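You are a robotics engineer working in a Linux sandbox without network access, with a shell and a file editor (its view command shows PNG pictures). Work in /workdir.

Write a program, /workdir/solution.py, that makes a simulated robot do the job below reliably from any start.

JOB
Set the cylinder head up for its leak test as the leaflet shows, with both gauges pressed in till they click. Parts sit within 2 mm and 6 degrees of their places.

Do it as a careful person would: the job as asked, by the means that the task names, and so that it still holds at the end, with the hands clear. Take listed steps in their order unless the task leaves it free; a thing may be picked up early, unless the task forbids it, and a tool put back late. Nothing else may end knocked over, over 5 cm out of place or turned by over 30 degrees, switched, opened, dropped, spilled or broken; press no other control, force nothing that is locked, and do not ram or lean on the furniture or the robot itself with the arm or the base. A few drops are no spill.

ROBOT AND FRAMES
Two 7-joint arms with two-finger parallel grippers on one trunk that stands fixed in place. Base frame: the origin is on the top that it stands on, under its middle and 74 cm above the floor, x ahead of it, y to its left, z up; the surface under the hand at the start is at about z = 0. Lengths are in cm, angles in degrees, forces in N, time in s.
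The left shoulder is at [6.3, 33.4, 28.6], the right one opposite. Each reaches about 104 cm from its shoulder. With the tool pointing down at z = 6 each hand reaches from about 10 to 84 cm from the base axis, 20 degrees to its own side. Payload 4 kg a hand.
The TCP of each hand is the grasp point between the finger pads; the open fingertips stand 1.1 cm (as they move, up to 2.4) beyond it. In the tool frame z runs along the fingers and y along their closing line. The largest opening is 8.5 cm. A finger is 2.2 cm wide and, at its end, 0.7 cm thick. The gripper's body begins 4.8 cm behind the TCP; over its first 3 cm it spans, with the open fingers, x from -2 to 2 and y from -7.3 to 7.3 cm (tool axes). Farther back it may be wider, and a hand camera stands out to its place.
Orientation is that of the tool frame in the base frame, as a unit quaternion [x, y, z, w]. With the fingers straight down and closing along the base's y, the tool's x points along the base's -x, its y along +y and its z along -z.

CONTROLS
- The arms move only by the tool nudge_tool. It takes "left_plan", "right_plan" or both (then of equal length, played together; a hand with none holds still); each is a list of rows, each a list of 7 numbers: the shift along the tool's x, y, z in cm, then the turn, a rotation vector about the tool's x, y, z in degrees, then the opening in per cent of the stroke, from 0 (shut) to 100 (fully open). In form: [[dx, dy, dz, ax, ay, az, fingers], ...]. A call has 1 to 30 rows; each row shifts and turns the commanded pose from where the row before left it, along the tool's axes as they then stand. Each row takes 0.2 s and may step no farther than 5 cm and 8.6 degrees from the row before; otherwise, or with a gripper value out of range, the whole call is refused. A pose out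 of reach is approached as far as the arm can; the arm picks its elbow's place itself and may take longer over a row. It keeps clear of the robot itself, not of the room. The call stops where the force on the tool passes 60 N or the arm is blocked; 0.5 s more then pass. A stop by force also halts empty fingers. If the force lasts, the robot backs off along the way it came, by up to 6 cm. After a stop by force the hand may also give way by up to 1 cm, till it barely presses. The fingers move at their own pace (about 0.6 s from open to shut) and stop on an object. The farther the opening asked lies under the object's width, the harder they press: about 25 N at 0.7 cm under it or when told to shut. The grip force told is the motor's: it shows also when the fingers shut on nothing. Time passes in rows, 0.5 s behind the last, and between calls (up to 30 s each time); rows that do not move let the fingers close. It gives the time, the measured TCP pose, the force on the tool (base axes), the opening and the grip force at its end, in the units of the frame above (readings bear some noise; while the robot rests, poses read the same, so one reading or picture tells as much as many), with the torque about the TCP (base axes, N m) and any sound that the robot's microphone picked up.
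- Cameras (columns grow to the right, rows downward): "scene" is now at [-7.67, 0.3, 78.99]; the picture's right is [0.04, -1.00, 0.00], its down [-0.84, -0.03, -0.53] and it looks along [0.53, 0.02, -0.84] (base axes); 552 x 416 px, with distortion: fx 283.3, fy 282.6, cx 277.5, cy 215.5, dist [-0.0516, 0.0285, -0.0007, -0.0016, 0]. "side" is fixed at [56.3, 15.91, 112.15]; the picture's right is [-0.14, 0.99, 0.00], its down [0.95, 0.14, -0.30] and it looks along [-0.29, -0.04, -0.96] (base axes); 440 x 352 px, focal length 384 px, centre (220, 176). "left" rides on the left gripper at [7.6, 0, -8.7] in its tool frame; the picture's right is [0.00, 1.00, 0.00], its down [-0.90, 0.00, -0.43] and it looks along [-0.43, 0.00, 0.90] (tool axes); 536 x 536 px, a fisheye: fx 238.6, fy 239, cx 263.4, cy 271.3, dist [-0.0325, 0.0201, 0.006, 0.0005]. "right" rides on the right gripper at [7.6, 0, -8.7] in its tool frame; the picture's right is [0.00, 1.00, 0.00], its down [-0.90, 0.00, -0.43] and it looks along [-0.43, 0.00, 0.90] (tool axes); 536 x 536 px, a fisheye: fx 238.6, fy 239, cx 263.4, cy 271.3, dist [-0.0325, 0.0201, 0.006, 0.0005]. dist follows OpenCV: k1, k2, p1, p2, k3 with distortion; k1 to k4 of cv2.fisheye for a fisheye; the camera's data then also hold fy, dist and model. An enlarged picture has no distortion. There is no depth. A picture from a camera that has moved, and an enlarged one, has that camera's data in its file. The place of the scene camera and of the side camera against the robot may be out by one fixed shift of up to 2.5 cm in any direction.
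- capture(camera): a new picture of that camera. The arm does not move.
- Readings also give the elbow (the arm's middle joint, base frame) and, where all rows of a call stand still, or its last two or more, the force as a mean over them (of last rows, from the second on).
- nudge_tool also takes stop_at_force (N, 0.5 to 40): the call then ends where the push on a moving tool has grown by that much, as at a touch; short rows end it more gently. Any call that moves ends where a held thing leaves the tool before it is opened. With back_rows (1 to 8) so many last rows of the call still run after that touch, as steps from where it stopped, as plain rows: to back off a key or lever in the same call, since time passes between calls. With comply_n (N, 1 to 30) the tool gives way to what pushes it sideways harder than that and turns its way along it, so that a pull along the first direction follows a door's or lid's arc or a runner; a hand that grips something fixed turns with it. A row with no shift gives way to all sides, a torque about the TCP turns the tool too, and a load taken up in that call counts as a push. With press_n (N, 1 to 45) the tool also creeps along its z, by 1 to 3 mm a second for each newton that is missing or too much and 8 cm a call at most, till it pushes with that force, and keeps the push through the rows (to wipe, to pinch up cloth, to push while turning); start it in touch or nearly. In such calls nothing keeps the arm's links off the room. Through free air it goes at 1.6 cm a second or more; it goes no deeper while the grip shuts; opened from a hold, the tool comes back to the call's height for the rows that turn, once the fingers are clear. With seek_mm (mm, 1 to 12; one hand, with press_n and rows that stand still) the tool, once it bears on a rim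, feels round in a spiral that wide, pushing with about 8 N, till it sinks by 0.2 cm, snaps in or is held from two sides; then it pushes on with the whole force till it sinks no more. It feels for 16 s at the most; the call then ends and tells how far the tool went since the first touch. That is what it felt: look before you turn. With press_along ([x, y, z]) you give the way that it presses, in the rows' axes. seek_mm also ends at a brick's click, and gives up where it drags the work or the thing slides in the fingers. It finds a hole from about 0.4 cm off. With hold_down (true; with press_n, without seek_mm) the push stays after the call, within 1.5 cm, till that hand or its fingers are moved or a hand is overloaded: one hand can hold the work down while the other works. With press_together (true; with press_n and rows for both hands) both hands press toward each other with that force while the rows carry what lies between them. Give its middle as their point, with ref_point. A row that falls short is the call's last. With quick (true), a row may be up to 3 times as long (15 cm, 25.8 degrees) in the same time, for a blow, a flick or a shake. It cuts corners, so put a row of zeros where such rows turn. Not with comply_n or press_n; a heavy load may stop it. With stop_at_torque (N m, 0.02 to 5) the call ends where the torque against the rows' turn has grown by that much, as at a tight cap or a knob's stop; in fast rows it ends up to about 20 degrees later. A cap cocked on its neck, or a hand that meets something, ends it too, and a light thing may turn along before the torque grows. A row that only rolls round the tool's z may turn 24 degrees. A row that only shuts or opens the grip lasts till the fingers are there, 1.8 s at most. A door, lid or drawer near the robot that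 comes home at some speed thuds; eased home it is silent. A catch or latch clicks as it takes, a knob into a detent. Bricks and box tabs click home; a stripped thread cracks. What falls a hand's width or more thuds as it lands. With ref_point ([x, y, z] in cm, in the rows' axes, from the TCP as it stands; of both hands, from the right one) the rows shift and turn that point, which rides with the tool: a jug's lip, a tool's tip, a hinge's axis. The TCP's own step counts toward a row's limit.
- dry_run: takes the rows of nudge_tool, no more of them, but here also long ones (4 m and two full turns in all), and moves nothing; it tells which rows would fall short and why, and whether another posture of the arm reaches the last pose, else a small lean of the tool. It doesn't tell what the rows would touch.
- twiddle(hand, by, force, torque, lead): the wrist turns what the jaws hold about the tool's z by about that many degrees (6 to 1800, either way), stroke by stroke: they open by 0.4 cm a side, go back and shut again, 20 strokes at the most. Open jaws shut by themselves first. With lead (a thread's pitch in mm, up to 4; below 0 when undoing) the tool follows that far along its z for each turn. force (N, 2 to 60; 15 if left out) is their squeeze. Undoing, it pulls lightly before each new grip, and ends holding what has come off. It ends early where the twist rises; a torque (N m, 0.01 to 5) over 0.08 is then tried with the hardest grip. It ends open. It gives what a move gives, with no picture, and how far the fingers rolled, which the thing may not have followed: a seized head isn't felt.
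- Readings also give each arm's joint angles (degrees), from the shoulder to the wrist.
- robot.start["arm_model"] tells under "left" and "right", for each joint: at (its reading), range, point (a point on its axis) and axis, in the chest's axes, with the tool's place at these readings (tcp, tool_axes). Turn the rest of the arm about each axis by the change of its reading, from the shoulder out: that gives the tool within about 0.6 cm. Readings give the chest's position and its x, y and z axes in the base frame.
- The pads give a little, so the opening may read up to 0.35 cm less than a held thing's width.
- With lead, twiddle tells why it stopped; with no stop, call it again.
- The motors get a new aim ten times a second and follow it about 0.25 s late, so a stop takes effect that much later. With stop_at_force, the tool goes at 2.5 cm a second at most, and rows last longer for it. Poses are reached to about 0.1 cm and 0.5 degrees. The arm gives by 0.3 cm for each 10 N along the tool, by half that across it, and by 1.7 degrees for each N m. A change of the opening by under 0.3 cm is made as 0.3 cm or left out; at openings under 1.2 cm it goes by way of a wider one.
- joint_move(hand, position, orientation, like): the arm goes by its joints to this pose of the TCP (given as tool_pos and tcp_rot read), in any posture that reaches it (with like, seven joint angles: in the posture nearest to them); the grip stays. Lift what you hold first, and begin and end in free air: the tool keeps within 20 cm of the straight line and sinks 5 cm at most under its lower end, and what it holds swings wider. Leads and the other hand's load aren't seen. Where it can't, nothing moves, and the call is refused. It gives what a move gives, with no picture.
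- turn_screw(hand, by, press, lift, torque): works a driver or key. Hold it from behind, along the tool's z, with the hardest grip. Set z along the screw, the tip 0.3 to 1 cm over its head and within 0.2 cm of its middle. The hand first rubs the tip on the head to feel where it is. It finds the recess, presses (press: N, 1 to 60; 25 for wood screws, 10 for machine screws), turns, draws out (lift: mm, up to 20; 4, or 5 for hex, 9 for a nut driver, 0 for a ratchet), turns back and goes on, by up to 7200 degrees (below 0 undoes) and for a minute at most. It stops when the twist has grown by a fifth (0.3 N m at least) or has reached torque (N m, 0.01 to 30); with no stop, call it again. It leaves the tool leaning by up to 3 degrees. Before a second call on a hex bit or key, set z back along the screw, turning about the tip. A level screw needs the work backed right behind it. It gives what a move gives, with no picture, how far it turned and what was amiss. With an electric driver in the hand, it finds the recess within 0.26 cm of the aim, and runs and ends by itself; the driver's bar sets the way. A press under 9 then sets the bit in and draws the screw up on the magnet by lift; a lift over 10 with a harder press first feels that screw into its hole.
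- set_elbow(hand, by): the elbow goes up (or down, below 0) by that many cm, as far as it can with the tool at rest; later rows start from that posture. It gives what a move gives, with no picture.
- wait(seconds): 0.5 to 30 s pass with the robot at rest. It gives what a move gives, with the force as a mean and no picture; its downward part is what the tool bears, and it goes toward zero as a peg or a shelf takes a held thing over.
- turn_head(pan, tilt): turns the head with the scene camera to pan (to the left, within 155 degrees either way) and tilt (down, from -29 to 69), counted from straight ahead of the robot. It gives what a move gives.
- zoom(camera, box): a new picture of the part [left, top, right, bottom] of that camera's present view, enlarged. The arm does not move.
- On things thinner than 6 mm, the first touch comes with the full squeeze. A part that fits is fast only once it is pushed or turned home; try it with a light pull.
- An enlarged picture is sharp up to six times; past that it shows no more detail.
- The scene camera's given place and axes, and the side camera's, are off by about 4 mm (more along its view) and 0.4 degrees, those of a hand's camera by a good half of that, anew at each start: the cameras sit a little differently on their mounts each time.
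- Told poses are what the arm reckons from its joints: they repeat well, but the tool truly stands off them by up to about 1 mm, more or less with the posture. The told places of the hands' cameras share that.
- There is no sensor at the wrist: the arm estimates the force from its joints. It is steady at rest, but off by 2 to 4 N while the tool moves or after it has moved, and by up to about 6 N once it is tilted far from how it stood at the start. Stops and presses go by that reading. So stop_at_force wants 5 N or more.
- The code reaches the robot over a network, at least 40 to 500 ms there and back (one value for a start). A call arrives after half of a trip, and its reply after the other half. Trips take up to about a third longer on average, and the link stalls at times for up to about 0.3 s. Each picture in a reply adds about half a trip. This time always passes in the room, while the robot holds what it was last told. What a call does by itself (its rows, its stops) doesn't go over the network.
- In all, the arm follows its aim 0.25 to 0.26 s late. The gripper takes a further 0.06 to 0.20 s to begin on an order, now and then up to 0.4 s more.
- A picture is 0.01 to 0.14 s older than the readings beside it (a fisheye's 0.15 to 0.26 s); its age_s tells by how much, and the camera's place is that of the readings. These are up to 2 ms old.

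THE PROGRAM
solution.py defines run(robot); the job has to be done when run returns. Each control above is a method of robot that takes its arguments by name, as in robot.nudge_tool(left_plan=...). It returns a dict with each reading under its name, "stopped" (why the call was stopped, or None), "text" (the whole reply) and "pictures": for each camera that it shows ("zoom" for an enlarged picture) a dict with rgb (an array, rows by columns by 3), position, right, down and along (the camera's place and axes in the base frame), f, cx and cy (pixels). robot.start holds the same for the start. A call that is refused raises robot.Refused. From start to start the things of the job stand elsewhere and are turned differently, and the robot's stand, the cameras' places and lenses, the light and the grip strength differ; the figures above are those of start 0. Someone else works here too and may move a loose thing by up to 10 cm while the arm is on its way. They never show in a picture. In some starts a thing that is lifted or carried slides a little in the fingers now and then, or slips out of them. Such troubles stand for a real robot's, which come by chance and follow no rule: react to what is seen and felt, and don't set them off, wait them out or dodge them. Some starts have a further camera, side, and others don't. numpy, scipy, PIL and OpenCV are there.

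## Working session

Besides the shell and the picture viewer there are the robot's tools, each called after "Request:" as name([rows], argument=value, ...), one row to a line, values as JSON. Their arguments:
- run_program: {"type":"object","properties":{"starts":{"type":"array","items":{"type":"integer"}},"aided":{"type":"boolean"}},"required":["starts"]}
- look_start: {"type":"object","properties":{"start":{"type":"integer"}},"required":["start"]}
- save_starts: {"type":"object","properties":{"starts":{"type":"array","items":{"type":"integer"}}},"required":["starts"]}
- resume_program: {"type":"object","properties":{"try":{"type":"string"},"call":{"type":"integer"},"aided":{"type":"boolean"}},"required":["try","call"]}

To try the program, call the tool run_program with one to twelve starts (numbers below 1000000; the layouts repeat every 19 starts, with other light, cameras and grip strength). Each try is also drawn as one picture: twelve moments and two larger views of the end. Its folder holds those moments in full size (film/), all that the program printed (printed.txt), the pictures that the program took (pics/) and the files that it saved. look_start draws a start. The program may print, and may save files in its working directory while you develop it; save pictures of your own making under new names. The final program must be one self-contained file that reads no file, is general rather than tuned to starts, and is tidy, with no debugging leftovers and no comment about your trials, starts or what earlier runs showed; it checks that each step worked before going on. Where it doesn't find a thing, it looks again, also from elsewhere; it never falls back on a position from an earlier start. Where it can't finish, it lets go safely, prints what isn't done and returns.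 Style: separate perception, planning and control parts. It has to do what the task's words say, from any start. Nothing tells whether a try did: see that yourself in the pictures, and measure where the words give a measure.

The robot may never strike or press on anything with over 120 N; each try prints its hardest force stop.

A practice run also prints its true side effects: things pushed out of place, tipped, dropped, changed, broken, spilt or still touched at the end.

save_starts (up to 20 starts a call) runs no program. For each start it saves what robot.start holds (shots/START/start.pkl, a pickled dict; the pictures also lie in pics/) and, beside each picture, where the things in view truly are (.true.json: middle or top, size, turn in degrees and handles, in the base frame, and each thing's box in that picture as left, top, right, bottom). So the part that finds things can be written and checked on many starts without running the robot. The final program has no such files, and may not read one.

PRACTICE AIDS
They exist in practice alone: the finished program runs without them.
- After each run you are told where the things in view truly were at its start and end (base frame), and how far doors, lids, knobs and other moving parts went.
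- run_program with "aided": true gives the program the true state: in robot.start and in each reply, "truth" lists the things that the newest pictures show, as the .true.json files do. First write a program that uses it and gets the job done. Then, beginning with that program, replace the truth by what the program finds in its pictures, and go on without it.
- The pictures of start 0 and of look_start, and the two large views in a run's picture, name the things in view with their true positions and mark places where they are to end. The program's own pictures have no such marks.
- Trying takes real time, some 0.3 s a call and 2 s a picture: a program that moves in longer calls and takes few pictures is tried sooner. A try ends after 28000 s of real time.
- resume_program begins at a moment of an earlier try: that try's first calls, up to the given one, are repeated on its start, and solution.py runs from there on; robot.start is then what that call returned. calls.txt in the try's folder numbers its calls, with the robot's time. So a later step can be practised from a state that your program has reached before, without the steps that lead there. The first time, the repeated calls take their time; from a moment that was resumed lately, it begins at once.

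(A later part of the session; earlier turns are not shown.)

Request:
run_program(starts=[469,470,471,472,473,474])

```text
start 469: the program ran to its end; ended at 1532 s after 883 calls; force stops 0; side effects: none; picture: runs/031_start469/film.png
truly, at the start (base frame, cm): intake valve middle [22.4, 36.7, 4.8], turned -90.0 degrees; intake valve middle [28.4, 31.5, 4.8], turned -90.0 degrees; intake valve middle [22.4, 26.3, 4.8], turned -90.0 degrees; intake valve middle [28.9, 17.5, 0.9], turned 92.0 degrees; exhaust valve middle [41.5, 37.1, 0.8], turned -93.0 degrees; exhaust valve middle [22.4, 31.5, 4.8], turned -90.0 degrees; exhaust valve middle [28.4, 26.3, 4.8], turned -90.0 degrees; exhaust valve middle [22.4, 21.1, 4.8], turned -90.0 degrees; deck dowel middle [19.8, -38.7, 1.3], turned 149.0 degrees; deck dowel middle [43.4, -30.5, 1.3], turned -36.0 degrees; test plate middle [35.5, -31.5, 3.7], turned -90.0 degrees; vacuum gauge middle [24.5, -32.5, 2.7], turned -90.0 degrees; vacuum gauge middle [24.5, -40.0, 2.7], turned -90.0 degrees; leak test leaflet middle [55.2, 7.2, 13.3], turned -91.0 degrees; valve board middle [25.4, 28.9, 1.7], turned -90.0 degrees; test head middle [27.5, 0.0, 5.3], turned -90.0 degrees
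truly, at the end (base frame, cm): intake valve middle [29.5, 3.4, 6.0], turned -114.0 degrees; intake valve middle [29.5, -3.4, 6.0], turned -147.0 degrees; intake valve middle [29.5, -7.5, 6.0], turned -176.0 degrees; intake valve middle [29.5, 7.5, 6.0], turned -21.0 degrees; exhaust valve middle [25.5, 7.5, 6.0], turned 68.0 degrees; exhaust valve middle [25.5, 3.4, 6.0], turned -128.0 degrees; exhaust valve middle [25.5, -3.4, 6.0], turned -133.0 degrees; exhaust valve middle [25.5, -7.6, 6.0], turned -113.0 degrees; deck dowel middle [23.5, 11.4, 10.9], turned -151.0 degrees; deck dowel middle [31.5, -11.4, 10.9], turned -36.0 degrees; test plate middle [27.5, -0.1, 12.9], turned -90.0 degrees; vacuum gauge middle [27.5, -6.3, 14.1], turned -75.0 degrees; vacuum gauge middle [27.5, 6.1, 14.1], turned -60.0 degrees
Setback: the exhaust valve slipped out
Setback: the left arm did not arrive: stopped (left hand): the held thing left the tool; the commanded pose is now the measured one
Setback: the exhaust valve slipped out
Setback: the exhaust valve slipped out
Setback: the exhaust valve slipped out
The head is set up for its leak test.

start 470: the program ran to its end; ended at 1238 s after 586 calls; force stops 0; side effects: none; picture: runs/031_start470/film.png
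truly, at the start (base frame, cm): intake valve middle [33.4, 41.2, 4.8], turned -96.0 degrees; intake valve middle [38.8, 35.4, 4.8], turned -96.0 degrees; intake valve middle [32.3, 30.8, 4.8], turned -96.0 degrees; intake valve middle [42.5, 24.8, 2.6], turned -20.0 degrees; exhaust valve middle [39.4, 40.5, 4.8], turned -96.0 degrees; exhaust valve middle [32.9, 36.0, 4.8], turned -96.0 degrees; exhaust valve middle [38.3, 30.2, 4.8], turned -96.0 degrees; exhaust valve middle [31.8, 25.6, 4.8], turned -96.0 degrees; deck dowel middle [47.8, -11.8, 1.3], turned 24.0 degrees; deck dowel middle [29.6, -22.8, 1.7], turned -109.0 degrees; test plate middle [44.7, -35.0, 3.6], turned -153.0 degrees; vacuum gauge middle [27.5, -29.0, 2.7], turned -109.0 degrees; vacuum gauge middle [25.1, -36.1, 2.7], turned -109.0 degrees; valve board middle [35.6, 33.1, 1.7], turned -96.0 degrees; test head middle [32.5, 5.0, 5.3], turned -90.0 degrees; leak test leaflet middle [61.2, 3.7, 13.3], turned -92.0 degrees
truly, at the end (base frame, cm): intake valve middle [34.5, 8.5, 6.0], turned -163.0 degrees; intake valve middle [34.6, 1.6, 6.0], turned -151.0 degrees; intake valve middle [34.5, -2.6, 6.0], turned -134.0 degrees; intake valve middle [34.6, 12.6, 6.0], turned 52.0 degrees; exhaust valve middle [30.5, 12.5, 6.0], turned -156.0 degrees; exhaust valve middle [30.4, 8.5, 6.0], turned -145.0 degrees; exhaust valve middle [30.4, 1.5, 6.0], turned -145.0 degrees; exhaust valve middle [30.4, -2.5, 6.0], turned -138.0 degrees; deck dowel middle [28.5, 16.4, 10.9], turned 68.0 degrees; deck dowel middle [36.5, -6.4, 10.9], turned -79.0 degrees; test plate middle [32.5, 5.0, 12.9], turned -90.0 degrees; vacuum gauge middle [32.5, -1.2, 14.1], turned -91.0 degrees; vacuum gauge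 middle [32.5, 11.2, 14.1], turned 28.0 degrees
The head is set up for its leak test.

start 471: the program ran to its end; ended at 1670 s after 778 calls; force stops 0; side effects: none; picture: runs/031_start471/film.png
truly, at the start (base frame, cm): intake valve middle [31.0, 41.8, 4.8], turned -90.0 degrees; intake valve middle [37.0, 36.6, 4.8], turned -90.0 degrees; intake valve middle [31.0, 31.4, 4.8], turned -90.0 degrees; intake valve middle [37.0, 26.2, 4.8], turned -90.0 degrees; exhaust valve middle [37.0, 41.8, 4.8], turned -90.0 degrees; exhaust valve middle [22.7, 39.3, 0.8], turned -53.0 degrees; exhaust valve middle [41.6, 48.5, 0.8], turned 1.0 degrees; exhaust valve middle [25.4, 27.0, 4.4], turned 7.0 degrees; deck dowel middle [38.6, -12.0, 1.3], turned 129.0 degrees; deck dowel middle [28.7, -11.2, 0.6], turned 180.0 degrees; test plate middle [43.0, -28.0, 3.6], turned -42.0 degrees; vacuum gauge middle [24.9, -44.0, 2.1], turned 149.0 degrees; vacuum gauge middle [24.9, -35.2, 2.7], turned -93.0 degrees; test head middle [32.5, 5.0, 5.3], turned -90.0 degrees; valve board middle [34.0, 34.0, 1.7], turned -90.0 degrees; leak test leaflet middle [62.1, 13.6, 13.3], turned -88.0 degrees
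truly, at the end (base frame, cm): intake valve middle [34.5, 12.6, 6.0], turned -141.0 degrees; intake valve middle [34.6, 8.4, 6.0], turned -129.0 degrees; intake valve middle [34.5, 1.6, 6.0], turned -144.0 degrees; intake valve middle [34.6, -2.6, 6.0], turned -116.0 degrees; exhaust valve middle [30.5, -2.6, 6.0], turned -171.0 degrees; exhaust valve middle [30.4, 12.6, 6.0], turned -43.0 degrees; exhaust valve middle [30.5, 8.5, 6.0], turned -19.0 degrees; exhaust valve middle [30.4, 1.5, 6.0], turned -151.0 degrees; deck dowel middle [36.5, -6.4, 10.9], turned 144.0 degrees; deck dowel middle [28.5, 16.4, 10.9], turned -65.0 degrees; test plate middle [32.5, 5.0, 12.9], turned 90.0 degrees; vacuum gauge middle [32.5, 11.2, 14.1], turned 38.0 degrees; vacuum gauge middle [32.5, -1.2, 14.1], turned -115.0 degrees
Setback: the exhaust valve slipped out
The head is set up for its leak test.

start 472: the program ran to its end; ended at 1196 s after 651 calls; force stops 0; side effects: none; picture: runs/031_start472/film.png
truly, at the start (base frame, cm): intake valve middle [31.2, 41.3, 4.8], turned -85.0 degrees; intake valve middle [41.2, 37.9, 3.4], turned 57.0 degrees; intake valve middle [32.1, 30.9, 4.8], turned -85.0 degrees; intake valve middle [42.2, 25.9, 0.9], turned 5.0 degrees; exhaust valve middle [37.2, 41.8, 4.8], turned -85.0 degrees; exhaust valve middle [31.7, 36.1, 4.8], turned -85.0 degrees; exhaust valve middle [38.1, 31.4, 4.8], turned -85.0 degrees; exhaust valve middle [32.5, 25.8, 4.8], turned -85.0 degrees; deck dowel middle [48.4, -13.2, 1.3], turned 102.0 degrees; deck dowel middle [34.9, -41.4, 1.3], turned -107.0 degrees; test plate middle [48.1, -28.7, 3.6], turned 11.0 degrees; vacuum gauge middle [29.5, -27.5, 2.7], turned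 -90.0 degrees; vacuum gauge middle [24.7, -35.5, 2.3], turned -156.0 degrees; test head middle [32.5, 5.0, 5.3], turned -90.0 degrees; valve board middle [34.9, 33.8, 1.7], turned -85.0 degrees; leak test leaflet middle [60.4, 10.8, 13.3], turned -89.0 degrees
truly, at the end (base frame, cm): intake valve middle [34.5, -2.6, 6.0], turned -173.0 degrees; intake valve middle [34.6, 12.5, 6.0], turned 122.0 degrees; intake valve middle [34.5, 1.6, 6.0], turned -123.0 degrees; intake valve middle [34.6, 8.5, 6.0], turned -6.0 degrees; exhaust valve middle [30.5, -2.6, 6.0], turned -180.0 degrees; exhaust valve middle [30.4, 8.5, 6.0], turned -132.0 degrees; exhaust valve middle [30.5, 1.5, 6.0], turned -131.0 degrees; exhaust valve middle [30.5, 12.6, 6.0], turned -112.0 degrees; deck dowel middle [28.5, 16.4, 10.9], turned 144.0 degrees; deck dowel middle [36.5, -6.4, 10.9], turned -62.0 degrees; test plate middle [32.5, 5.0, 12.9], turned 90.0 degrees; vacuum gauge middle [32.5, -1.2, 14.1], turned -76.0 degrees; vacuum gauge middle [32.5, 11.2, 14.1], turned -171.0 degrees
The head is set up for its leak test.

start 473: the program ran to its end; ended at 1447 s after 680 calls; force stops 0; side effects: none; picture: runs/031_start473/film.png
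truly, at the start (base frame, cm): intake valve middle [21.0, 41.8, 4.8], turned -90.0 degrees; intake valve middle [27.0, 36.6, 4.8], turned -90.0 degrees; intake valve middle [21.0, 31.4, 4.8], turned -90.0 degrees; intake valve middle [30.0, 22.9, 0.9], turned 150.0 degrees; exhaust valve middle [24.2, 47.7, 0.8], turned -142.0 degrees; exhaust valve middle [21.0, 36.6, 4.8], turned -90.0 degrees; exhaust valve middle [16.5, 26.3, 0.8], turned 11.0 degrees; exhaust valve middle [21.0, 26.2, 4.8], turned -90.0 degrees; deck dowel middle [17.8, -11.7, 1.3], turned -2.0 degrees; deck dowel middle [24.9, -41.1, 1.3], turned 164.0 degrees; test plate middle [36.7, -23.3, 3.7], turned -167.0 degrees; vacuum gauge middle [19.5, -27.5, 2.7], turned -90.0 degrees; vacuum gauge middle [17.4, -40.5, 2.3], turned 169.0 degrees; leak test leaflet middle [50.0, 12.2, 13.3], turned -87.0 degrees; gauge board middle [26.5, -26.5, 0.7], turned -90.0 degrees; valve board middle [24.0, 34.0, 1.7], turned -90.0 degrees
truly, at the end (base frame, cm): intake valve middle [24.6, 8.4, 6.0], turned -153.0 degrees; intake valve middle [24.6, 1.5, 6.0], turned -122.0 degrees; intake valve middle [24.5, -2.6, 6.0], turned -153.0 degrees; intake valve middle [24.6, 12.5, 6.0], turned -38.0 degrees; exhaust valve middle [20.4, 8.5, 6.0], turned -90.0 degrees; exhaust valve middle [20.4, 1.5, 6.0], turned -131.0 degrees; exhaust valve middle [20.5, 12.6, 6.0], turned -98.0 degrees; exhaust valve middle [20.4, -2.5, 6.0], turned -126.0 degrees; deck dowel middle [26.5, -6.4, 10.9], turned -11.0 degrees; deck dowel middle [18.5, 16.4, 10.9], turned -147.0 degrees; test plate middle [22.5, 4.9, 12.9], turned -90.0 degrees; vacuum gauge middle [22.5, -1.3, 14.1], turned -104.0 degrees; vacuum gauge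 middle [22.5, 11.1, 14.1], turned 176.0 degrees
The head is set up for its leak test.

start 474: the program ran to its end; ended at 1396 s after 692 calls; force stops 0; side effects: none; picture: runs/031_start474/film.png
truly, at the start (base frame, cm): intake valve middle [31.0, 41.8, 4.8], turned -90.0 degrees; intake valve middle [37.0, 36.6, 4.8], turned -90.0 degrees; intake valve middle [31.0, 31.4, 4.8], turned -90.0 degrees; intake valve middle [33.0, 23.3, 4.4], turned -14.0 degrees; exhaust valve middle [41.4, 39.7, 0.8], turned -180.0 degrees; exhaust valve middle [31.0, 36.6, 4.8], turned -90.0 degrees; exhaust valve middle [40.8, 32.9, 3.4], turned -144.0 degrees; exhaust valve middle [27.0, 24.7, 0.8], turned -168.0 degrees; deck dowel middle [29.6, -15.8, 1.7], turned -91.0 degrees; deck dowel middle [29.5, -20.3, 1.7], turned -91.0 degrees; test plate middle [48.4, -32.0, 3.5], turned -27.0 degrees; vacuum gauge middle [29.4, -26.8, 2.7], turned -91.0 degrees; vacuum gauge middle [25.3, -40.2, 2.3], turned 126.0 degrees; test head middle [32.5, 5.0, 5.3], turned -90.0 degrees; gauge board middle [36.4, -25.9, 0.7], turned -91.0 degrees; valve board middle [34.0, 34.0, 1.7], turned -90.0 degrees
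truly, at the end (base frame, cm): intake valve middle [34.5, -2.6, 6.0], turned -168.0 degrees; intake valve middle [34.5, 8.5, 6.0], turned -148.0 degrees; intake valve middle [34.5, 1.6, 6.0], turned -140.0 degrees; intake valve middle [34.6, 12.6, 6.0], turned -39.0 degrees; exhaust valve middle [30.4, 12.6, 6.0], turned -54.0 degrees; exhaust valve middle [30.5, -2.6, 6.0], turned -170.0 degrees; exhaust valve middle [30.5, 1.5, 6.0], turned -106.0 degrees; exhaust valve middle [30.5, 8.5, 6.0], turned -46.0 degrees; deck dowel middle [36.5, -6.4, 10.9], turned -102.0 degrees; deck dowel middle [28.5, 16.4, 10.9], turned -147.0 degrees; test plate middle [32.4, 5.0, 12.9], turned 90.0 degrees; vacuum gauge middle [32.4, -1.2, 14.1], turned -94.0 degrees; vacuum gauge middle [32.4, 11.2, 14.1], turned -85.0 degrees
Setback: the right arm did not arrive: stopped (right hand): the held thing left the tool; the commanded pose is now the measured one
Setback: the dowel slipped out
The head is set up for its leak test.
```

```bash
cd /workdir && sed -n 1790,2239p solution.py
```

```text
            if any(max(self.missing(kind).values()) > 0 for kind in KINDS if hand_for(list(kind)[0]) == side):
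                self.survey(side, middle, 15)

    def look_around(self, hand, where):
        """Looks again where something went wrong."""
        head, board = self.one(HEAD), self.one(BOARDS[hand])
        if where[2] > DECK - 2 and head.solids()[0].distance(where * (1, 1, 0) + Z) < 4:
            self.survey(hand, head.middle, 16)
        elif norm((where - board.middle)[:2]) < 16:
            self.survey_side(hand)
        else:
            self.survey(hand, where * (1, 1, 0), 16)

    def search_plan(self, shape):
        """Surveys that cover the bench with each hand, outwards from where a part of that shape may have been lost."""
        starts = np.array(self.lost.get(shape) or [self.one(BOARDS[hand_for(shape)]).middle])
        offsets = [0 * Z, *grid((-14, 14), range(-48, 49, 24), [-DECK]),
                   *grid((-28, 0, 28), either_way((14, 36, 58)), [-DECK])]
        places = [(self.one(HEAD).middle + offset, 16) for offset in offsets]
        places += [(self.one(board).middle * (1, 1, 0), 24) for board in HOLES]
        plan = [(hand, middle, reach) for middle, reach in places for hand in HANDS]
        return sorted(plan, key=lambda step: norm((starts - step[1])[:, :2]).min()
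                      + 25 * ((step[1] * OUTWARD[step[0]])[1] <= 0))

    def search(self, shape):
        """Goes on over the bench till a loose part of that shape is found."""
        self.unsearched = self.unsearched or self.search_plan(shape)
        while self.unsearched and not self.loose(shape):
            self.survey(*self.unsearched.pop(0))
        return self.loose(shape)

    def both_views(self, hand, base, points, screens):
        """Views of a place from the working hand and from the watching one, both set right by the base under it."""
        self.body.rest(hand)
        cameras = [hand] + [other(hand)] * bool(self.parked.get(other(hand)))
        placed = [part for part in self.placed.values() if part is not base]
        screens = screens + [solid.grown(0.3) for solid in solids_of(placed)]
        own, *watching = [register(self.body.view(camera, points, margin=1.0 + 2 * (camera != hand)), base, screens)
                          for camera in cameras]
        return [own[0]] + [view for view, score in watching if score > FAINT]

    def inspect(self, hand, place, way):
        """The part at a place as a look from above shows it; None where there is none."""
        home, head, base = self.home(place), self.one(HEAD), self.one(place.base)
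        top = carry(home, place.shape.middle) * (1, 1, 0) + (DECK + 2 * (place.base is PLATE)) * Z
        radius = 14 if place.shape is PLATE else 5
        self.make_room(hand, head.middle)
        if not self.aim(hand, top, way, 15 + radius):
            raise Trouble(f"the {hand} camera cannot get a look at the head")
        views = self.both_views(hand, base, circle(top, radius), [])
        casting = block(6.5, 12.5, 0, (SEAT if place.shape in SEATS else DECK) - 0.05, head.pose)
        seen = in_place(views, place.shape, home, place.entry + 0.2, [casting] if base is head else screens_of([base]))
        return seen if seen.score > FAINT and norm((seen.pose - home)[:2, 3]) < 0.4 else None


# =============================================================================
# Control: handling the parts
# =============================================================================

POKES = np.vstack([np.zeros((2, 3)), turn(Z, [0, 180, 60, 240, 120, 300]) @ X])     # where a hole is felt for


class Worker:
    """Takes parts and puts them down, with one hand at a time."""

    def __init__(self, body, scout):
        self.body, self.scout = body, scout
        self.hand, self.part, self.grip = HANDS[0], None, None       # the hand at work, what it holds and how
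        self.failed = []                                              # tool poses at which a grip went wrong

    @property
    def tool(self):
        return self.body.tool(self.hand)

    def load(self):
        """Points on the held part, in the tool's frame."""
        return carry(inverse(self.grip.tool), skin_of(self.part.shape)) if self.part else np.zeros((0, 3))

    def space(self, *without):
        return self.scout.space(self.hand, without, self.load())

    def check_grip(self):
        if self.part and "left the tool" in str(self.body.readings.get("stopped")):
            self.body.call("wait", seconds=1.5)
        if self.part and self.body.opening(self.hand) < 0.1:
            part, self.part = self.part, None
            self.scout.lost.setdefault(part.shape, []).append(self.tool[:3, 3])
            raise Trouble(f"the {part.shape.name} slipped out", self.tool[:3, 3])

    def slide(self, *legs, force=TOUCH):
        arrived = self.body.slide(self.hand, *legs, force=force)
        self.check_grip()
        return arrived

    def lift(self, way):
        """Moves away by a shift, also against some drag."""
        goal = shifted(self.tool, way)
        return self.slide((goal, 1.0), force=12) or self.slide((goal, 0.5), force=15)

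    def swing(self, options):
        """Goes to the first of these (pose, posture) to which there is a free path; gives its number."""
        self.scout.parked.pop(self.hand, None)
        for number, (tool, posture) in enumerate(options):
            if self.body.swing(self.hand, self.space(), tool, posture):
                self.check_grip()
                return number
        raise Trouble(f"the {self.hand} arm finds no free way")

    def come_clear(self):
        """Brings the hand out into free air."""
        self.check_grip()
        for _ in range(4):
            if self.space().gaps(self.tool) < 1.2:
                self.lift(3 * (Z if self.part else unit(Z - 2 * self.tool[:3, 2])))

    def release(self):
        """Lets go, and draws the fingers away."""
        part, self.part = self.part, None
        self.body.set_opening(self.hand, release_width(self.grip))
        self.lift(5 * Z if self.grip.firm and part.shape is not GAUGE else -5 * self.tool[:3, 2])

    def take(self, hand, picks):
        """Takes a part by the first of these picks that the arm can get to."""
        body, scout, self.hand = self.body, self.scout, hand
        body.set_opening(hand, max(pick.opening for pick in picks[:4]))
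        pick = picks[self.swing([(pick.standoff, pick.posture) for pick in picks[:4]])]
        part, name = pick.part, pick.part.shape.name
        doubted = self.failures(part)
        self.failed.append(pick.tool)
        body.set_opening(hand, pick.opening)
        body.rest(hand)
        seen = spot(body.view(hand, carry(part.pose, skin_of(part.shape)), margin=1.5), part, scout.others(part))
        if seen.score < 0.5 and not doubted:
            raise Trouble(f"the {name} is not where it was", part.middle)
        move = seen.pose @ inverse(part.pose) if seen.score >= 0.5 else pose()
        tool, part.pose = move @ pick.tool, move @ part.pose
        legs = [(move @ pick.standoff, 1.0), (tool @ pose(-LAST_BIT * Z), 1.0), (tool, 0.25)]
        if self.slide(*legs):
            body.set_opening(hand, 0)
        if not max(pick.grip.width - 0.4, 0.1) < body.opening(hand) < pick.grip.width + 0.3:
            if part.shape in TWIN and pick.grip.firm and abs(body.opening(hand) - 2 * TWIN[part.shape].radius) < 0.15:
                part.shape, part.margin = TWIN[part.shape], 1.0
            body.set_opening(hand, max(pick.opening, body.opening(hand) + 0.4))
            self.slide((legs[0][0], 1.0), force=15)
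            raise Trouble(f"the {name} was not gripped", part.middle)
        self.part, self.grip = part, pick.grip
        scout.things.remove(part)
        scout.unsearched = []
        if not self.lift(pick.lift):
            raise Trouble(f"the {name} is caught", part.middle)
        body.rest(hand)
        self.check_grip()
        seen = self.held([body.view(hand, carry(self.tool, self.load()), margin=1.5)], self.tool)
        if seen.score > SURE and self.has_slid(inverse(seen.pose) @ self.tool):
            self.grip = replace(self.grip, tool=inverse(seen.pose) @ self.tool)
        self.failed = [tool for tool in self.failed if clearance(tool[:3, 3], part.solids()) >= 3]

    def failures(self, part):
        """How often a grip has gone wrong where this part lies."""
        return sum(clearance(tool[:3, 3], part.solids()) < 3 for tool in self.failed)

    def held(self, views, tool):
        """The held part as these views show it."""
        pads = tool @ pose((fingertip(self.grip.width) - 0.6) * Z)
        return in_hand(views, self.part.shape, tool @ inverse(self.grip.tool), pads)

    def has_slid(self, hold):
        """Whether the part lies much differently in the hand than it did."""
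        shape = self.part.shape
        marks = skin_of(shape, 5.0) if shape is PLATE else np.array([0 * Z, shape.length * Z])
        return norm(carry(inverse(hold), marks) - carry(inverse(self.grip.tool), marks)).max() > 0.9

    def measure(self, place):
        """Finds the held part against its place.  Gives what sets the told poses right, and whether it has slid."""
        base, shape = self.scout.one(place.base), self.part.shape
        expected = Thing(shape, self.tool @ inverse(self.grip.tool))
        mouth = self.scout.home(place)[:3, 3] + place.clear * Z
        points = np.vstack([carry(expected.pose, skin_of(shape)), circle(mouth, 4.5)])
        screens = [solid.grown(0.2) for solid in expected.solids(opaque=True)]
        views = self.scout.both_views(self.hand, base, points[points[:, 2] > DECK - 0.5], screens)
        self.check_grip()
        for view in views:
            view.robot += screens_of([base])
        tool = views[0].camera @ inverse(self.body.mount[self.hand])
        seen = self.held(views, tool)
        if seen.score < 0.3:
            raise Trouble(f"the {shape.name} does not show in the hand")
        hold = inverse(seen.pose) @ tool
        slid, self.grip = self.has_slid(hold), replace(self.grip, tool=hold)
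        return self.tool @ inverse(tool), slid

    def line_up(self, place, put=None):
        """Brings the held part just over its place.  Gives the plan, and the tool's pose at which the part is home."""
        for _ in range(6):
            if put is None:
                puts = plan_insertions(self.space(), place, self.scout.home(place), self.grip)
                put = puts[self.swing([(put.hover, put.posture) for put in puts])]
                self.scout.park(other(self.hand), watching=True)
            told, slid = self.measure(place)
            goal = told @ put.home @ self.grip.tool
            over = shifted(goal, (place.clear + 0.7) * Z)
            length, turned = gap(self.tool, over)
            if slid:
                self.lift(HOVER * Z * (length < HOVER) + 0.1 * Z)
                put = None
            elif length < 0.6 and turned < 2:
                return put, goal
            else:
                self.slide((shifted(over, max(self.tool[2, 3] - over[2, 3] - 1.5, 0) * Z), 1.0), (over, 0.5))
        raise Trouble(f"the {place.shape.name} cannot be lined up")

    def insert(self, place):
        """Puts the held part into its place and lets go of it there."""
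        put = None
        for way in POKES:
            put, goal = self.line_up(place, put)
            goal = shifted(goal, place.play * way)
            legs = ((place.clear + 0.5, 0.3), (place.entry + 0.3, 0.4),
                    (max(place.entry - 0.8, put.short), 0.12), (put.short, 0.4))
            self.slide(*[(shifted(goal, height * Z), step) for height, step in legs], force=place.feel)
            inside = self.tool[2, 3] - goal[2, 3] < max(place.entry - 1.2, place.entry / 2, put.short + 0.4)
            if inside and not self.has_given_way(place):
                if not put.short:
                    self.push(goal, place.push)
                self.release()
                return
            self.lift(goal[:3, 3] + (place.clear + 0.7) * Z - self.tool[:3, 3])
        raise Trouble(f"the {place.shape.name} does not go in")

    def is_over(self, place):
        """Whether a part that left the fingers now would fall into its place."""
        return norm((self.tool @ inverse(self.grip.tool) - self.scout.home(place))[:2, 3]) < 1.0

    def has_given_way(self, place):
        """Whether the held part plainly shows to have moved in the fingers instead of going into its hole."""
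        if place.shape is DOWEL or (self.tool @ self.body.mount[self.hand])[2, 3] < DECK + 7:
            return False
        expected = Thing(place.shape, self.tool @ inverse(self.grip.tool))
        points, top = carry(self.tool, self.load()), place.shape.solids[-1].high[2] * Z
        self.body.rest(self.hand)
        view = self.body.view(self.hand, points[points[:, 2] > DECK - 0.5], margin=2.0)
        view.robot += screens_of([self.scout.one(place.base)])
        seen = self.held([view], self.tool)
        risen = (carry(seen.pose, top) - carry(expected.pose, top))[2]
        return seen.score > SURE and (risen > 0.7 or angle(seen.axis, expected.axis) > 15)

    def push(self, goal, force):
        """Pushes down with a force; the arm gives a little for each newton."""
        self.slide((shifted(goal, -(0.4 + 0.035 * force) * Z), 0.12), force=force)

    def press(self, place, force):
        """Presses a part that stands in its place home with the shut fingers."""
        shape, part = place.shape, self.scout.placed[place]
        top = shape.solids[-1].high[2] + fingertip(0)
        fingers = Grip(pose(top * Z, turn(Y, 180)), 0.0)
        self.body.set_opening(self.hand, 0)
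        puts = plan_puts(self.space(part), shape, fingers, part.pose[None], 1.0, 0.0, 10)
        goal = puts[self.swing([(put.hover, put.posture) for put in puts])].home @ fingers.tool
        self.slide((shifted(goal, 0.4 * Z), 0.4))
        self.push(pose(goal[:3, 3] + (self.scout.home(place) - part.pose)[2, 3] * Z, goal[:3, :3]), force)
        self.lift(5 * Z)

    def set_downs(self, space, part, grip, drop=0.9, choosy=False):
        return plan_set_downs(space, part, grip, self.scout.boards_for(part), drop, choosy)

    def put_down(self):
        """Lays the held part on a free spot of the bench; gives that spot."""
        space, part = self.space(), self.part
        puts = [put for drop, choosy in ((0.9, True), (0.9, False), (4.0, False))
                for put in self.set_downs(space, part, self.grip, drop, choosy)]
        if part.shape is not PLATE:
            puts += plan_hanging_puts(space, part, self.grip, self.scout.boards_for(part))
        put = puts[self.swing([(put.hover, put.posture) for put in puts])]
        goal = shifted(put.home @ self.grip.tool, (put.short + 0.05) * Z)
        self.slide((shifted(goal, 1.2 * Z), 0.5), (goal, 0.2), force=6)
        self.release()
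        part.pose = put.home
        self.scout.things.append(part)
        return part.middle

    def let_down(self):
        """Lowers the held part, wherever it is, till it touches something, and lets go."""
        self.slide((shifted(self.tool, -self.tool[2, 3] * Z), 0.4), force=6)
        self.release()


# =============================================================================
# Control: the job
# =============================================================================

class Job:
    """Fills the places in the leaflet's order, and works around what goes wrong."""

    MOVES, PATIENCE = 24, 12000     # the most moves for one place, and the most seconds for the whole job

    def __init__(self, robot):
        self.body = Body(robot)
        self.scout = Scout(self.body)
        self.worker = Worker(self.body, self.scout)
        self.done, self.doubt, self.unchecked, self.clicks = [], None, None, 0

    def picks(self, hand, part, place=None, ignoring=(), from_under=False):
        """Ways for a hand to take a part so that it can go to that place, or with no place to a free spot."""
        scout, worker = self.scout, self.worker
        scout.first_look(hand)
        scout.make_room(hand, part.middle)
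        space = scout.space(hand, [part, *ignoring])
        if place:
            usable = [grip for grip in grips_of(part.shape) if grip.firm]
            puts = functools.partial(plan_insertions, space, place, scout.home(place))
        else:
            usable, puts = grips_of(part.shape), functools.partial(worker.set_downs, space, part)
        yielding = [thing for thing in scout.loose() if from_under and hole_of(thing, scout.things) is None]
        overhangs = solids_of(thing for thing in scout.others(part, *ignoring, *yielding) if thing.shape not in HOLES)
        return plan_picks(space, part, usable, overhangs, puts, worker.failed)

    def clearing_picks(self, hand, part):
        """Ways to take a loose part that is in the way of a grip on this one, if need be one that is only near."""
        near = [thing for thing in self.scout.loose() if thing is not part and distance_between(thing, part) < 12]
        for pick in self.picks(hand, part, None, near)[:1] if near else ():
            points = carry(pick.tool @ pose(-np.outer((0, 3, 6), Z)), hand_points(pick.opening, 0.8))
            for thing in sorted(near, key=lambda thing: clearance(points, thing.solids(), 12).min()):
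                picks = self.picks(hand, thing)
                if picks:
                    return picks
        return []

    def moves(self, place, parts):
        """The kinds of move towards a place, the plainest first, as (hand, what plans the picks, whether direct).

        A part that cannot go there as it lies is first set aside, or else a part that is in its way; at the worst
        it is drawn out from under that.
        """
        hands, plan = (hand_for(place.shape), other(hand_for(place.shape))), functools.partial
        return ([[(hand, plan(self.picks, hand, part, goal), goal) for part in parts]
                 for hand in hands for goal in (place, None)]
                + [[(hand, plan(planner, hand, part), None) for part in parts]
                   for planner in (self.clearing_picks, plan(self.picks, from_under=True)) for hand in hands])

    def choose(self, place):
        """The hand, its picks and whether they lead straight to the place; what has failed twice comes last."""
        scout, worker = self.scout, self.worker
        parts = sorted(scout.loose(place.shape), key=lambda part: (worker.failures(part), -part.middle[2]))
        free = [part for part in parts if not burdens(part, scout.loose(), scout.things)]
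        if not free:
            parts = burdens(parts[0], scout.loose(), scout.things) + parts
        moves = self.moves(place, free or parts)
        skip = worker.failures((free or parts)[0]) // 2 % len(moves)
        for kind in moves[skip:] + moves[:skip]:
            for hand, plan, goal in kind:
                picks = plan() if free or not goal else []
                if picks:
                    return hand, picks, bool(goal)
        raise Trouble(f"no {place.shape.name} can be gripped", parts[0].middle)

    def tidy_up(self):
        """After a setback: frees the hand, and looks at what has come of it."""
        worker, scout = self.worker, self.scout
        worker.come_clear()
        if worker.part:
            scout.survey(worker.hand, worker.put_down() * (1, 1, 0), 13)
        if self.unchecked:
            self.confirm(self.unchecked)
        if self.doubt is not None:
            where, self.doubt = self.doubt, None
            scout.look_around(worker.hand, where)

    def confirm(self, place):
        """Looks whether a part has come home, presses it there if need be, and notes the place as done."""
        scout, worker, home = self.scout, self.worker, self.scout.home(place)
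        ways = [(0.15, 0.1, -1), (-0.1, -0.2, -1), (0.1, -0.15, -1), (-0.2, 0.1, -1)]
        part = scout.placed[place]
        for attempt, way in enumerate(ways):
            seen = scout.inspect(worker.hand, place, way)
            if seen is None:
                continue
            clicked = place.shape is not GAUGE or self.body.clicks > self.clicks or attempt > 1
            if seen.pose[2, 3] < home[2, 3] + (0.3 if attempt else 0.18) and clicked:
                part.pose, self.unchecked = home, None
                self.done.append(place)
                return True
            part.pose = shifted(home, (seen.pose - home)[2, 3] * Z)
            worker.press(place, place.push + 4 * attempt)
        scout.things.remove(scout.placed.pop(place))
        self.unchecked = None
        self.doubt = home[:3, 3] * (1, 1, 0) + DECK * Z
        return False

    def fill(self, place):
        """One move towards filling a place."""
        scout, worker, side = self.scout, self.worker, hand_for(place.shape)
        if not scout.things:
            scout.find_fixtures()
        for hand in reversed(HANDS):
            if hand not in scout.calibrated:
                scout.calibrate(hand)
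        self.tidy_up()
        if place in self.done:
            return
        scout.first_look(side)
        if not scout.search(place.shape):
            raise Trouble(f"no {place.shape.name} was found")
        hand, picks, direct = self.choose(place)
        worker.take(hand, picks)
        if direct:
            part, self.clicks = worker.part, self.body.clicks
            try:
                worker.insert(place)
            except Trouble as trouble:
                if worker.part or not worker.is_over(place):
                    raise
                print(f"Setback: {trouble} just over its place")
            part.pose = scout.home(place)
            scout.things.append(part)
            scout.placed[place], self.unchecked = part, place
            self.confirm(place)

    def attempt(self, step, *arguments):
        """Runs a step; a fit or a plan that comes up empty is a setback like any other."""
        try:
            step(*arguments)
        except (Trouble, ValueError, IndexError) as trouble:
            print("Setback:", trouble)
            if getattr(trouble, "where", None) is not None:
                self.doubt = trouble.where

    def run(self):
        for place in PLACES:
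            for _ in range(self.MOVES):
                if place in self.done or self.body.readings["time"] > self.PATIENCE:
                    break
                self.attempt(self.fill, place)
            if place not in self.done:
                break
        self.finish()

    def finish(self):
        """Lets go of what is still held, takes the hands clear and tells what is not done."""
        self.doubt = self.unchecked = None
        self.attempt(self.tidy_up)
        if self.worker.part:
            self.attempt(self.worker.let_down)
        for hand in HANDS:
            self.attempt(self.scout.park, hand)
        undone = [place.shape.name for place in PLACES if place not in self.done]
        print("Not done: " + ", ".join(undone) if undone else "The head is set up for its leak test.")


def run(robot):
    Job(robot).run()
```

```bash
cd /workdir && cat runs/030_start466/printed.txt; ls runs/030_start466/pics | wc -l; ls runs/030_start466/pics | grep png | tr '\n' ' ' | cut -c1-3000; echo; awk '{print}' runs/030_start466/calls.txt | sed -n 470,640p | awk '{printf "%s:%s:%s ", $1,$2,$4}'
```

```text
Setback: the dowel does not go in
The head is set up for its leak test.
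422
000_left.png 000_right.png 000_scene.png 000_side.png 008_zoom.png 009_zoom.png 010_zoom.png 011_zoom.png 016_zoom.png 017_zoom.png 018_zoom.png 019_zoom.png 028_zoom.png 029_zoom.png 030_zoom.png 031_zoom.png 039_zoom.png 044_zoom.png 049_zoom.png 053_zoom.png 060_zoom.png 065_zoom.png 068_zoom.png 073_zoom.png 083_zoom.png 084_zoom.png 085_zoom.png 086_zoom.png 091_zoom.png 092_zoom.png 093_zoom.png 094_zoom.png 099_zoom.png 100_zoom.png 101_zoom.png 102_zoom.png 106_zoom.png 107_zoom.png 108_zoom.png 109_zoom.png 113_zoom.png 114_zoom.png 115_zoom.png 116_zoom.png 122_zoom.png 128_zoom.png 134_zoom.png 135_zoom.png 138_zoom.png 139_zoom.png 144_zoom.png 153_zoom.png 154_zoom.png 159_zoom.png 166_zoom.png 172_zoom.png 173_zoom.png 176_zoom.png 177_zoom.png 181_zoom.png 188_zoom.png 189_zoom.png 195_zoom.png 200_zoom.png 206_zoom.png 207_zoom.png 211_zoom.png 212_zoom.png 216_zoom.png 223_zoom.png 224_zoom.png 230_zoom.png 235_zoom.png 241_zoom.png 242_zoom.png 246_zoom.png 247_zoom.png 250_zoom.png 260_zoom.png 261_zoom.png 266_zoom.png 274_zoom.png 279_zoom.png 280_zoom.png 283_zoom.png 284_zoom.png 288_zoom.png 295_zoom.png 296_zoom.png 305_zoom.png 311_zoom.png 317_zoom.png 318_zoom.png 322_zoom.png 323_zoom.png 327_zoom.png 335_zoom.png 336_zoom.png 341_zoom.png 347_zoom.png 354_zoom.png 355_zoom.png 360_zoom.png 361_zoom.png 370_zoom.png 371_zoom.png 376_zoom.png 383_zoom.png 393_zoom.png 398_zoom.png 402_zoom.png 406_zoom.png 409_zoom.png 414_zoom.png 422_zoom.png 427_zoom.png 428_zoom.png 432_zoom.png 433_zoom.png 442_zoom.png 443_zoom.png 454_zoom.png 455_zoom.png 456_zoom.png 457_zoom.png 461_zoom.png 462_zoom.png 463_zoom.png 464_zoom.png 470_zoom.png 471_zoom.png 472_zoom.png 473_zoom.png 477_zoom.png 478_zoom.png 479_zoom.png 480_zoom.png 484_zoom.png 485_zoom.png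 486_zoom.png 487_zoom.png 493_zoom.png 499_zoom.png 504_zoom.png 505_zoom.png 508_zoom.png 509_zoom.png 521_zoom.png 522_zoom.png 527_zoom.png 533_zoom.png 539_zoom.png 540_zoom.png 544_zoom.png 545_zoom.png 549_zoom.png 550_zoom.png 556_zoom.png 557_zoom.png 564_zoom.png 565_zoom.png 570_zoom.png 571_zoom.png 578_zoom.png 579_zoom.png 583_zoom.png 584_zoom.png 589_zoom.png 590_zoom.png 595_zoom.png 596_zoom.png 609_zoom.png 612_zoom.png 616_zoom.png 620_zoom.png 624_zoom.png 629_zoom.png 635_zoom.png 641_zoom.png 642_zoom.png 645_zoom.png 646_zoom.png 654_zoom.png 655_zoom.png 660_zoom.png 666_zoom.png 671_zoom.png 672_zoom.png 677_zoom.png 678_zoom.png 682_zoom.png 691_zoom.png 692_zoom.png 698_zoom.png 704_zoom.png 709_zoom.png 710_zoom.png 714_zoom.png 715_zoom.png 719_zoom.png 727_zoom.png 728_zoom.png 733_zoom.png 739_zoom.png 745_zoom.png 746_zoom.png 750_zoom.png 751_zoom.png 755_zoom.png 764_zoom.png 765_zoom.png 

470:941.1:joint_move 471:942.4:wait 472:943.7:wait 473:944.9:wait 474:945.2:zoom 475:946.0:zoom 476:956.5:nudge_tool 477:960.4:joint_move 478:961.4:nudge_tool 479:962.6:wait 480:962.9:zoom 481:967.5:nudge_tool 482:968.9:nudge_tool 483:971.3:nudge_tool 484:972.6:wait 485:973.9:wait 486:974.1:zoom 487:978.8:joint_move 488:981.2:joint_move 489:982.5:wait 490:983.8:wait 491:984.1:zoom 492:984.9:zoom 493:990.8:nudge_tool 494:992.1:wait 495:993.4:wait 496:993.7:zoom 497:994.4:zoom 498:997.1:nudge_tool 499:998.4:wait 500:999.7:wait 501:1000.0:zoom 502:1000.8:zoom 503:1004.5:nudge_tool 504:1005.7:nudge_tool 505:1006.9:nudge_tool 506:1008.1:wait 507:1009.4:wait 508:1009.7:zoom 509:1010.5:zoom 510:1014.7:nudge_tool 511:1015.8:nudge_tool 512:1017.1:wait 513:1018.4:wait 514:1019.7:wait 515:1021.0:wait 516:1021.2:zoom 517:1022.1:zoom 518:1026.0:nudge_tool 519:1027.2:nudge_tool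 520:1028.5:wait 521:1029.8:wait 522:1030.1:zoom 523:1030.8:zoom 524:1034.8:nudge_tool 525:1035.9:nudge_tool 526:1037.1:nudge_tool 527:1038.4:wait 528:1039.7:wait 529:1040.0:zoom 530:1040.8:zoom 531:1044.8:nudge_tool 532:1045.9:nudge_tool 533:1047.2:wait 534:1047.5:zoom 535:1048.3:zoom 536:1052.2:nudge_tool 537:1053.3:nudge_tool 538:1054.8:wait 539:1056.1:wait 540:1056.4:zoom 541:1057.1:zoom 542:1061.2:nudge_tool 543:1062.4:nudge_tool 544:1063.7:wait 545:1065.0:wait 546:1065.2:zoom 547:1066.0:zoom 548:1069.9:nudge_tool 549:1071.1:nudge_tool 550:1072.1:nudge_tool 551:1074.1:nudge_tool 552:1081.1:joint_move 553:1083.9:joint_move 554:1087.5:nudge_tool 555:1088.8:nudge_tool 556:1091.6:nudge_tool 557:1094.2:joint_move 558:1095.5:wait 559:1095.8:zoom 560:1098.9:joint_move 561:1100.2:wait 562:1100.5:zoom 563:1103.9:joint_move 564:1105.2:wait 565:1106.5:wait 566:1106.8:zoom 567:1110.9:joint_move 568:1112.2:wait 569:1113.5:wait 570:1113.8:zoom 571:1116.3:joint_move 572:1117.6:wait 573:1118.9:wait 574:1119.2:zoom 575:1125.1:nudge_tool 576:1128.6:joint_move 577:1129.6:nudge_tool 578:1130.8:wait 579:1131.1:zoom 580:1135.7:nudge_tool 581:1136.9:nudge_tool 582:1139.3:nudge_tool 583:1140.6:wait 584:1141.9:wait 585:1142.2:zoom 586:1146.2:joint_move 587:1148.8:joint_move 588:1150.2:wait 589:1151.5:wait 590:1151.7:zoom 591:1152.5:zoom 592:1154.8:nudge_tool 593:1156.0:wait 594:1156.3:zoom 595:1157.1:zoom 596:1161.7:nudge_tool 597:1164.4:nudge_tool 598:1165.8:nudge_tool 599:1168.6:nudge_tool 600:1173.0:joint_move 601:1174.3:wait 602:1175.6:wait 603:1175.9:zoom 604:1176.6:zoom 605:1179.3:nudge_tool 606:1183.8:joint_move 607:1184.8:nudge_tool 608:1186.1:wait 609:1186.4:zoom 610:1190.9:nudge_tool 611:1192.3:nudge_tool 612:1194.7:nudge_tool 613:1196.0:wait 614:1197.3:wait 615:1197.6:zoom 616:1204.4:joint_move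 617:1207.4:joint_move 618:1208.7:wait 619:1210.0:wait 620:1210.3:zoom 621:1211.1:zoom 622:1223.8:nudge_tool 623:1225.2:wait 624:1226.4:wait 625:1226.7:zoom 626:1227.5:zoom 627:1243.1:nudge_tool 628:1244.4:wait 629:1245.7:wait 630:1245.9:zoom 631:1252.5:nudge_tool 632:1253.6:nudge_tool 633:1256.4:nudge_tool 634:1258.6:joint_move 635:1259.9:wait 636:1261.2:wait 637:1262.5:wait 638:1263.8:wait 639:1264.1:zoom 640:1264.9:zoom 
```

```bash
cd /workdir && python - <<'E'
import cv2,numpy as np
names=['527','533','539','540','544','545','549','550','556','557','564','565','570','571','578','579','589','590','595','596','629','635','641','642']
ims=[]
for n in names:
    im=cv2.imread(f'runs/030_start466/pics/{n}_zoom.png')
    s=300/max(im.shape[:2]); im=cv2.resize(im,None,fx=s,fy=s,interpolation=cv2.INTER_AREA)
    c=np.zeros((300,300,3),np.uint8); c[:im.shape[0],:im.shape[1]]=im
    cv2.putText(c,n,(4,18),0,0.6,(0,255,255),2); ims.append(c)
rows=[np.hstack(ims[i:i+6]) for i in range(0,24,6)]
cv2.imwrite('tmp/m466.png',np.vstack(rows))
E
```

```text
(no output)
```

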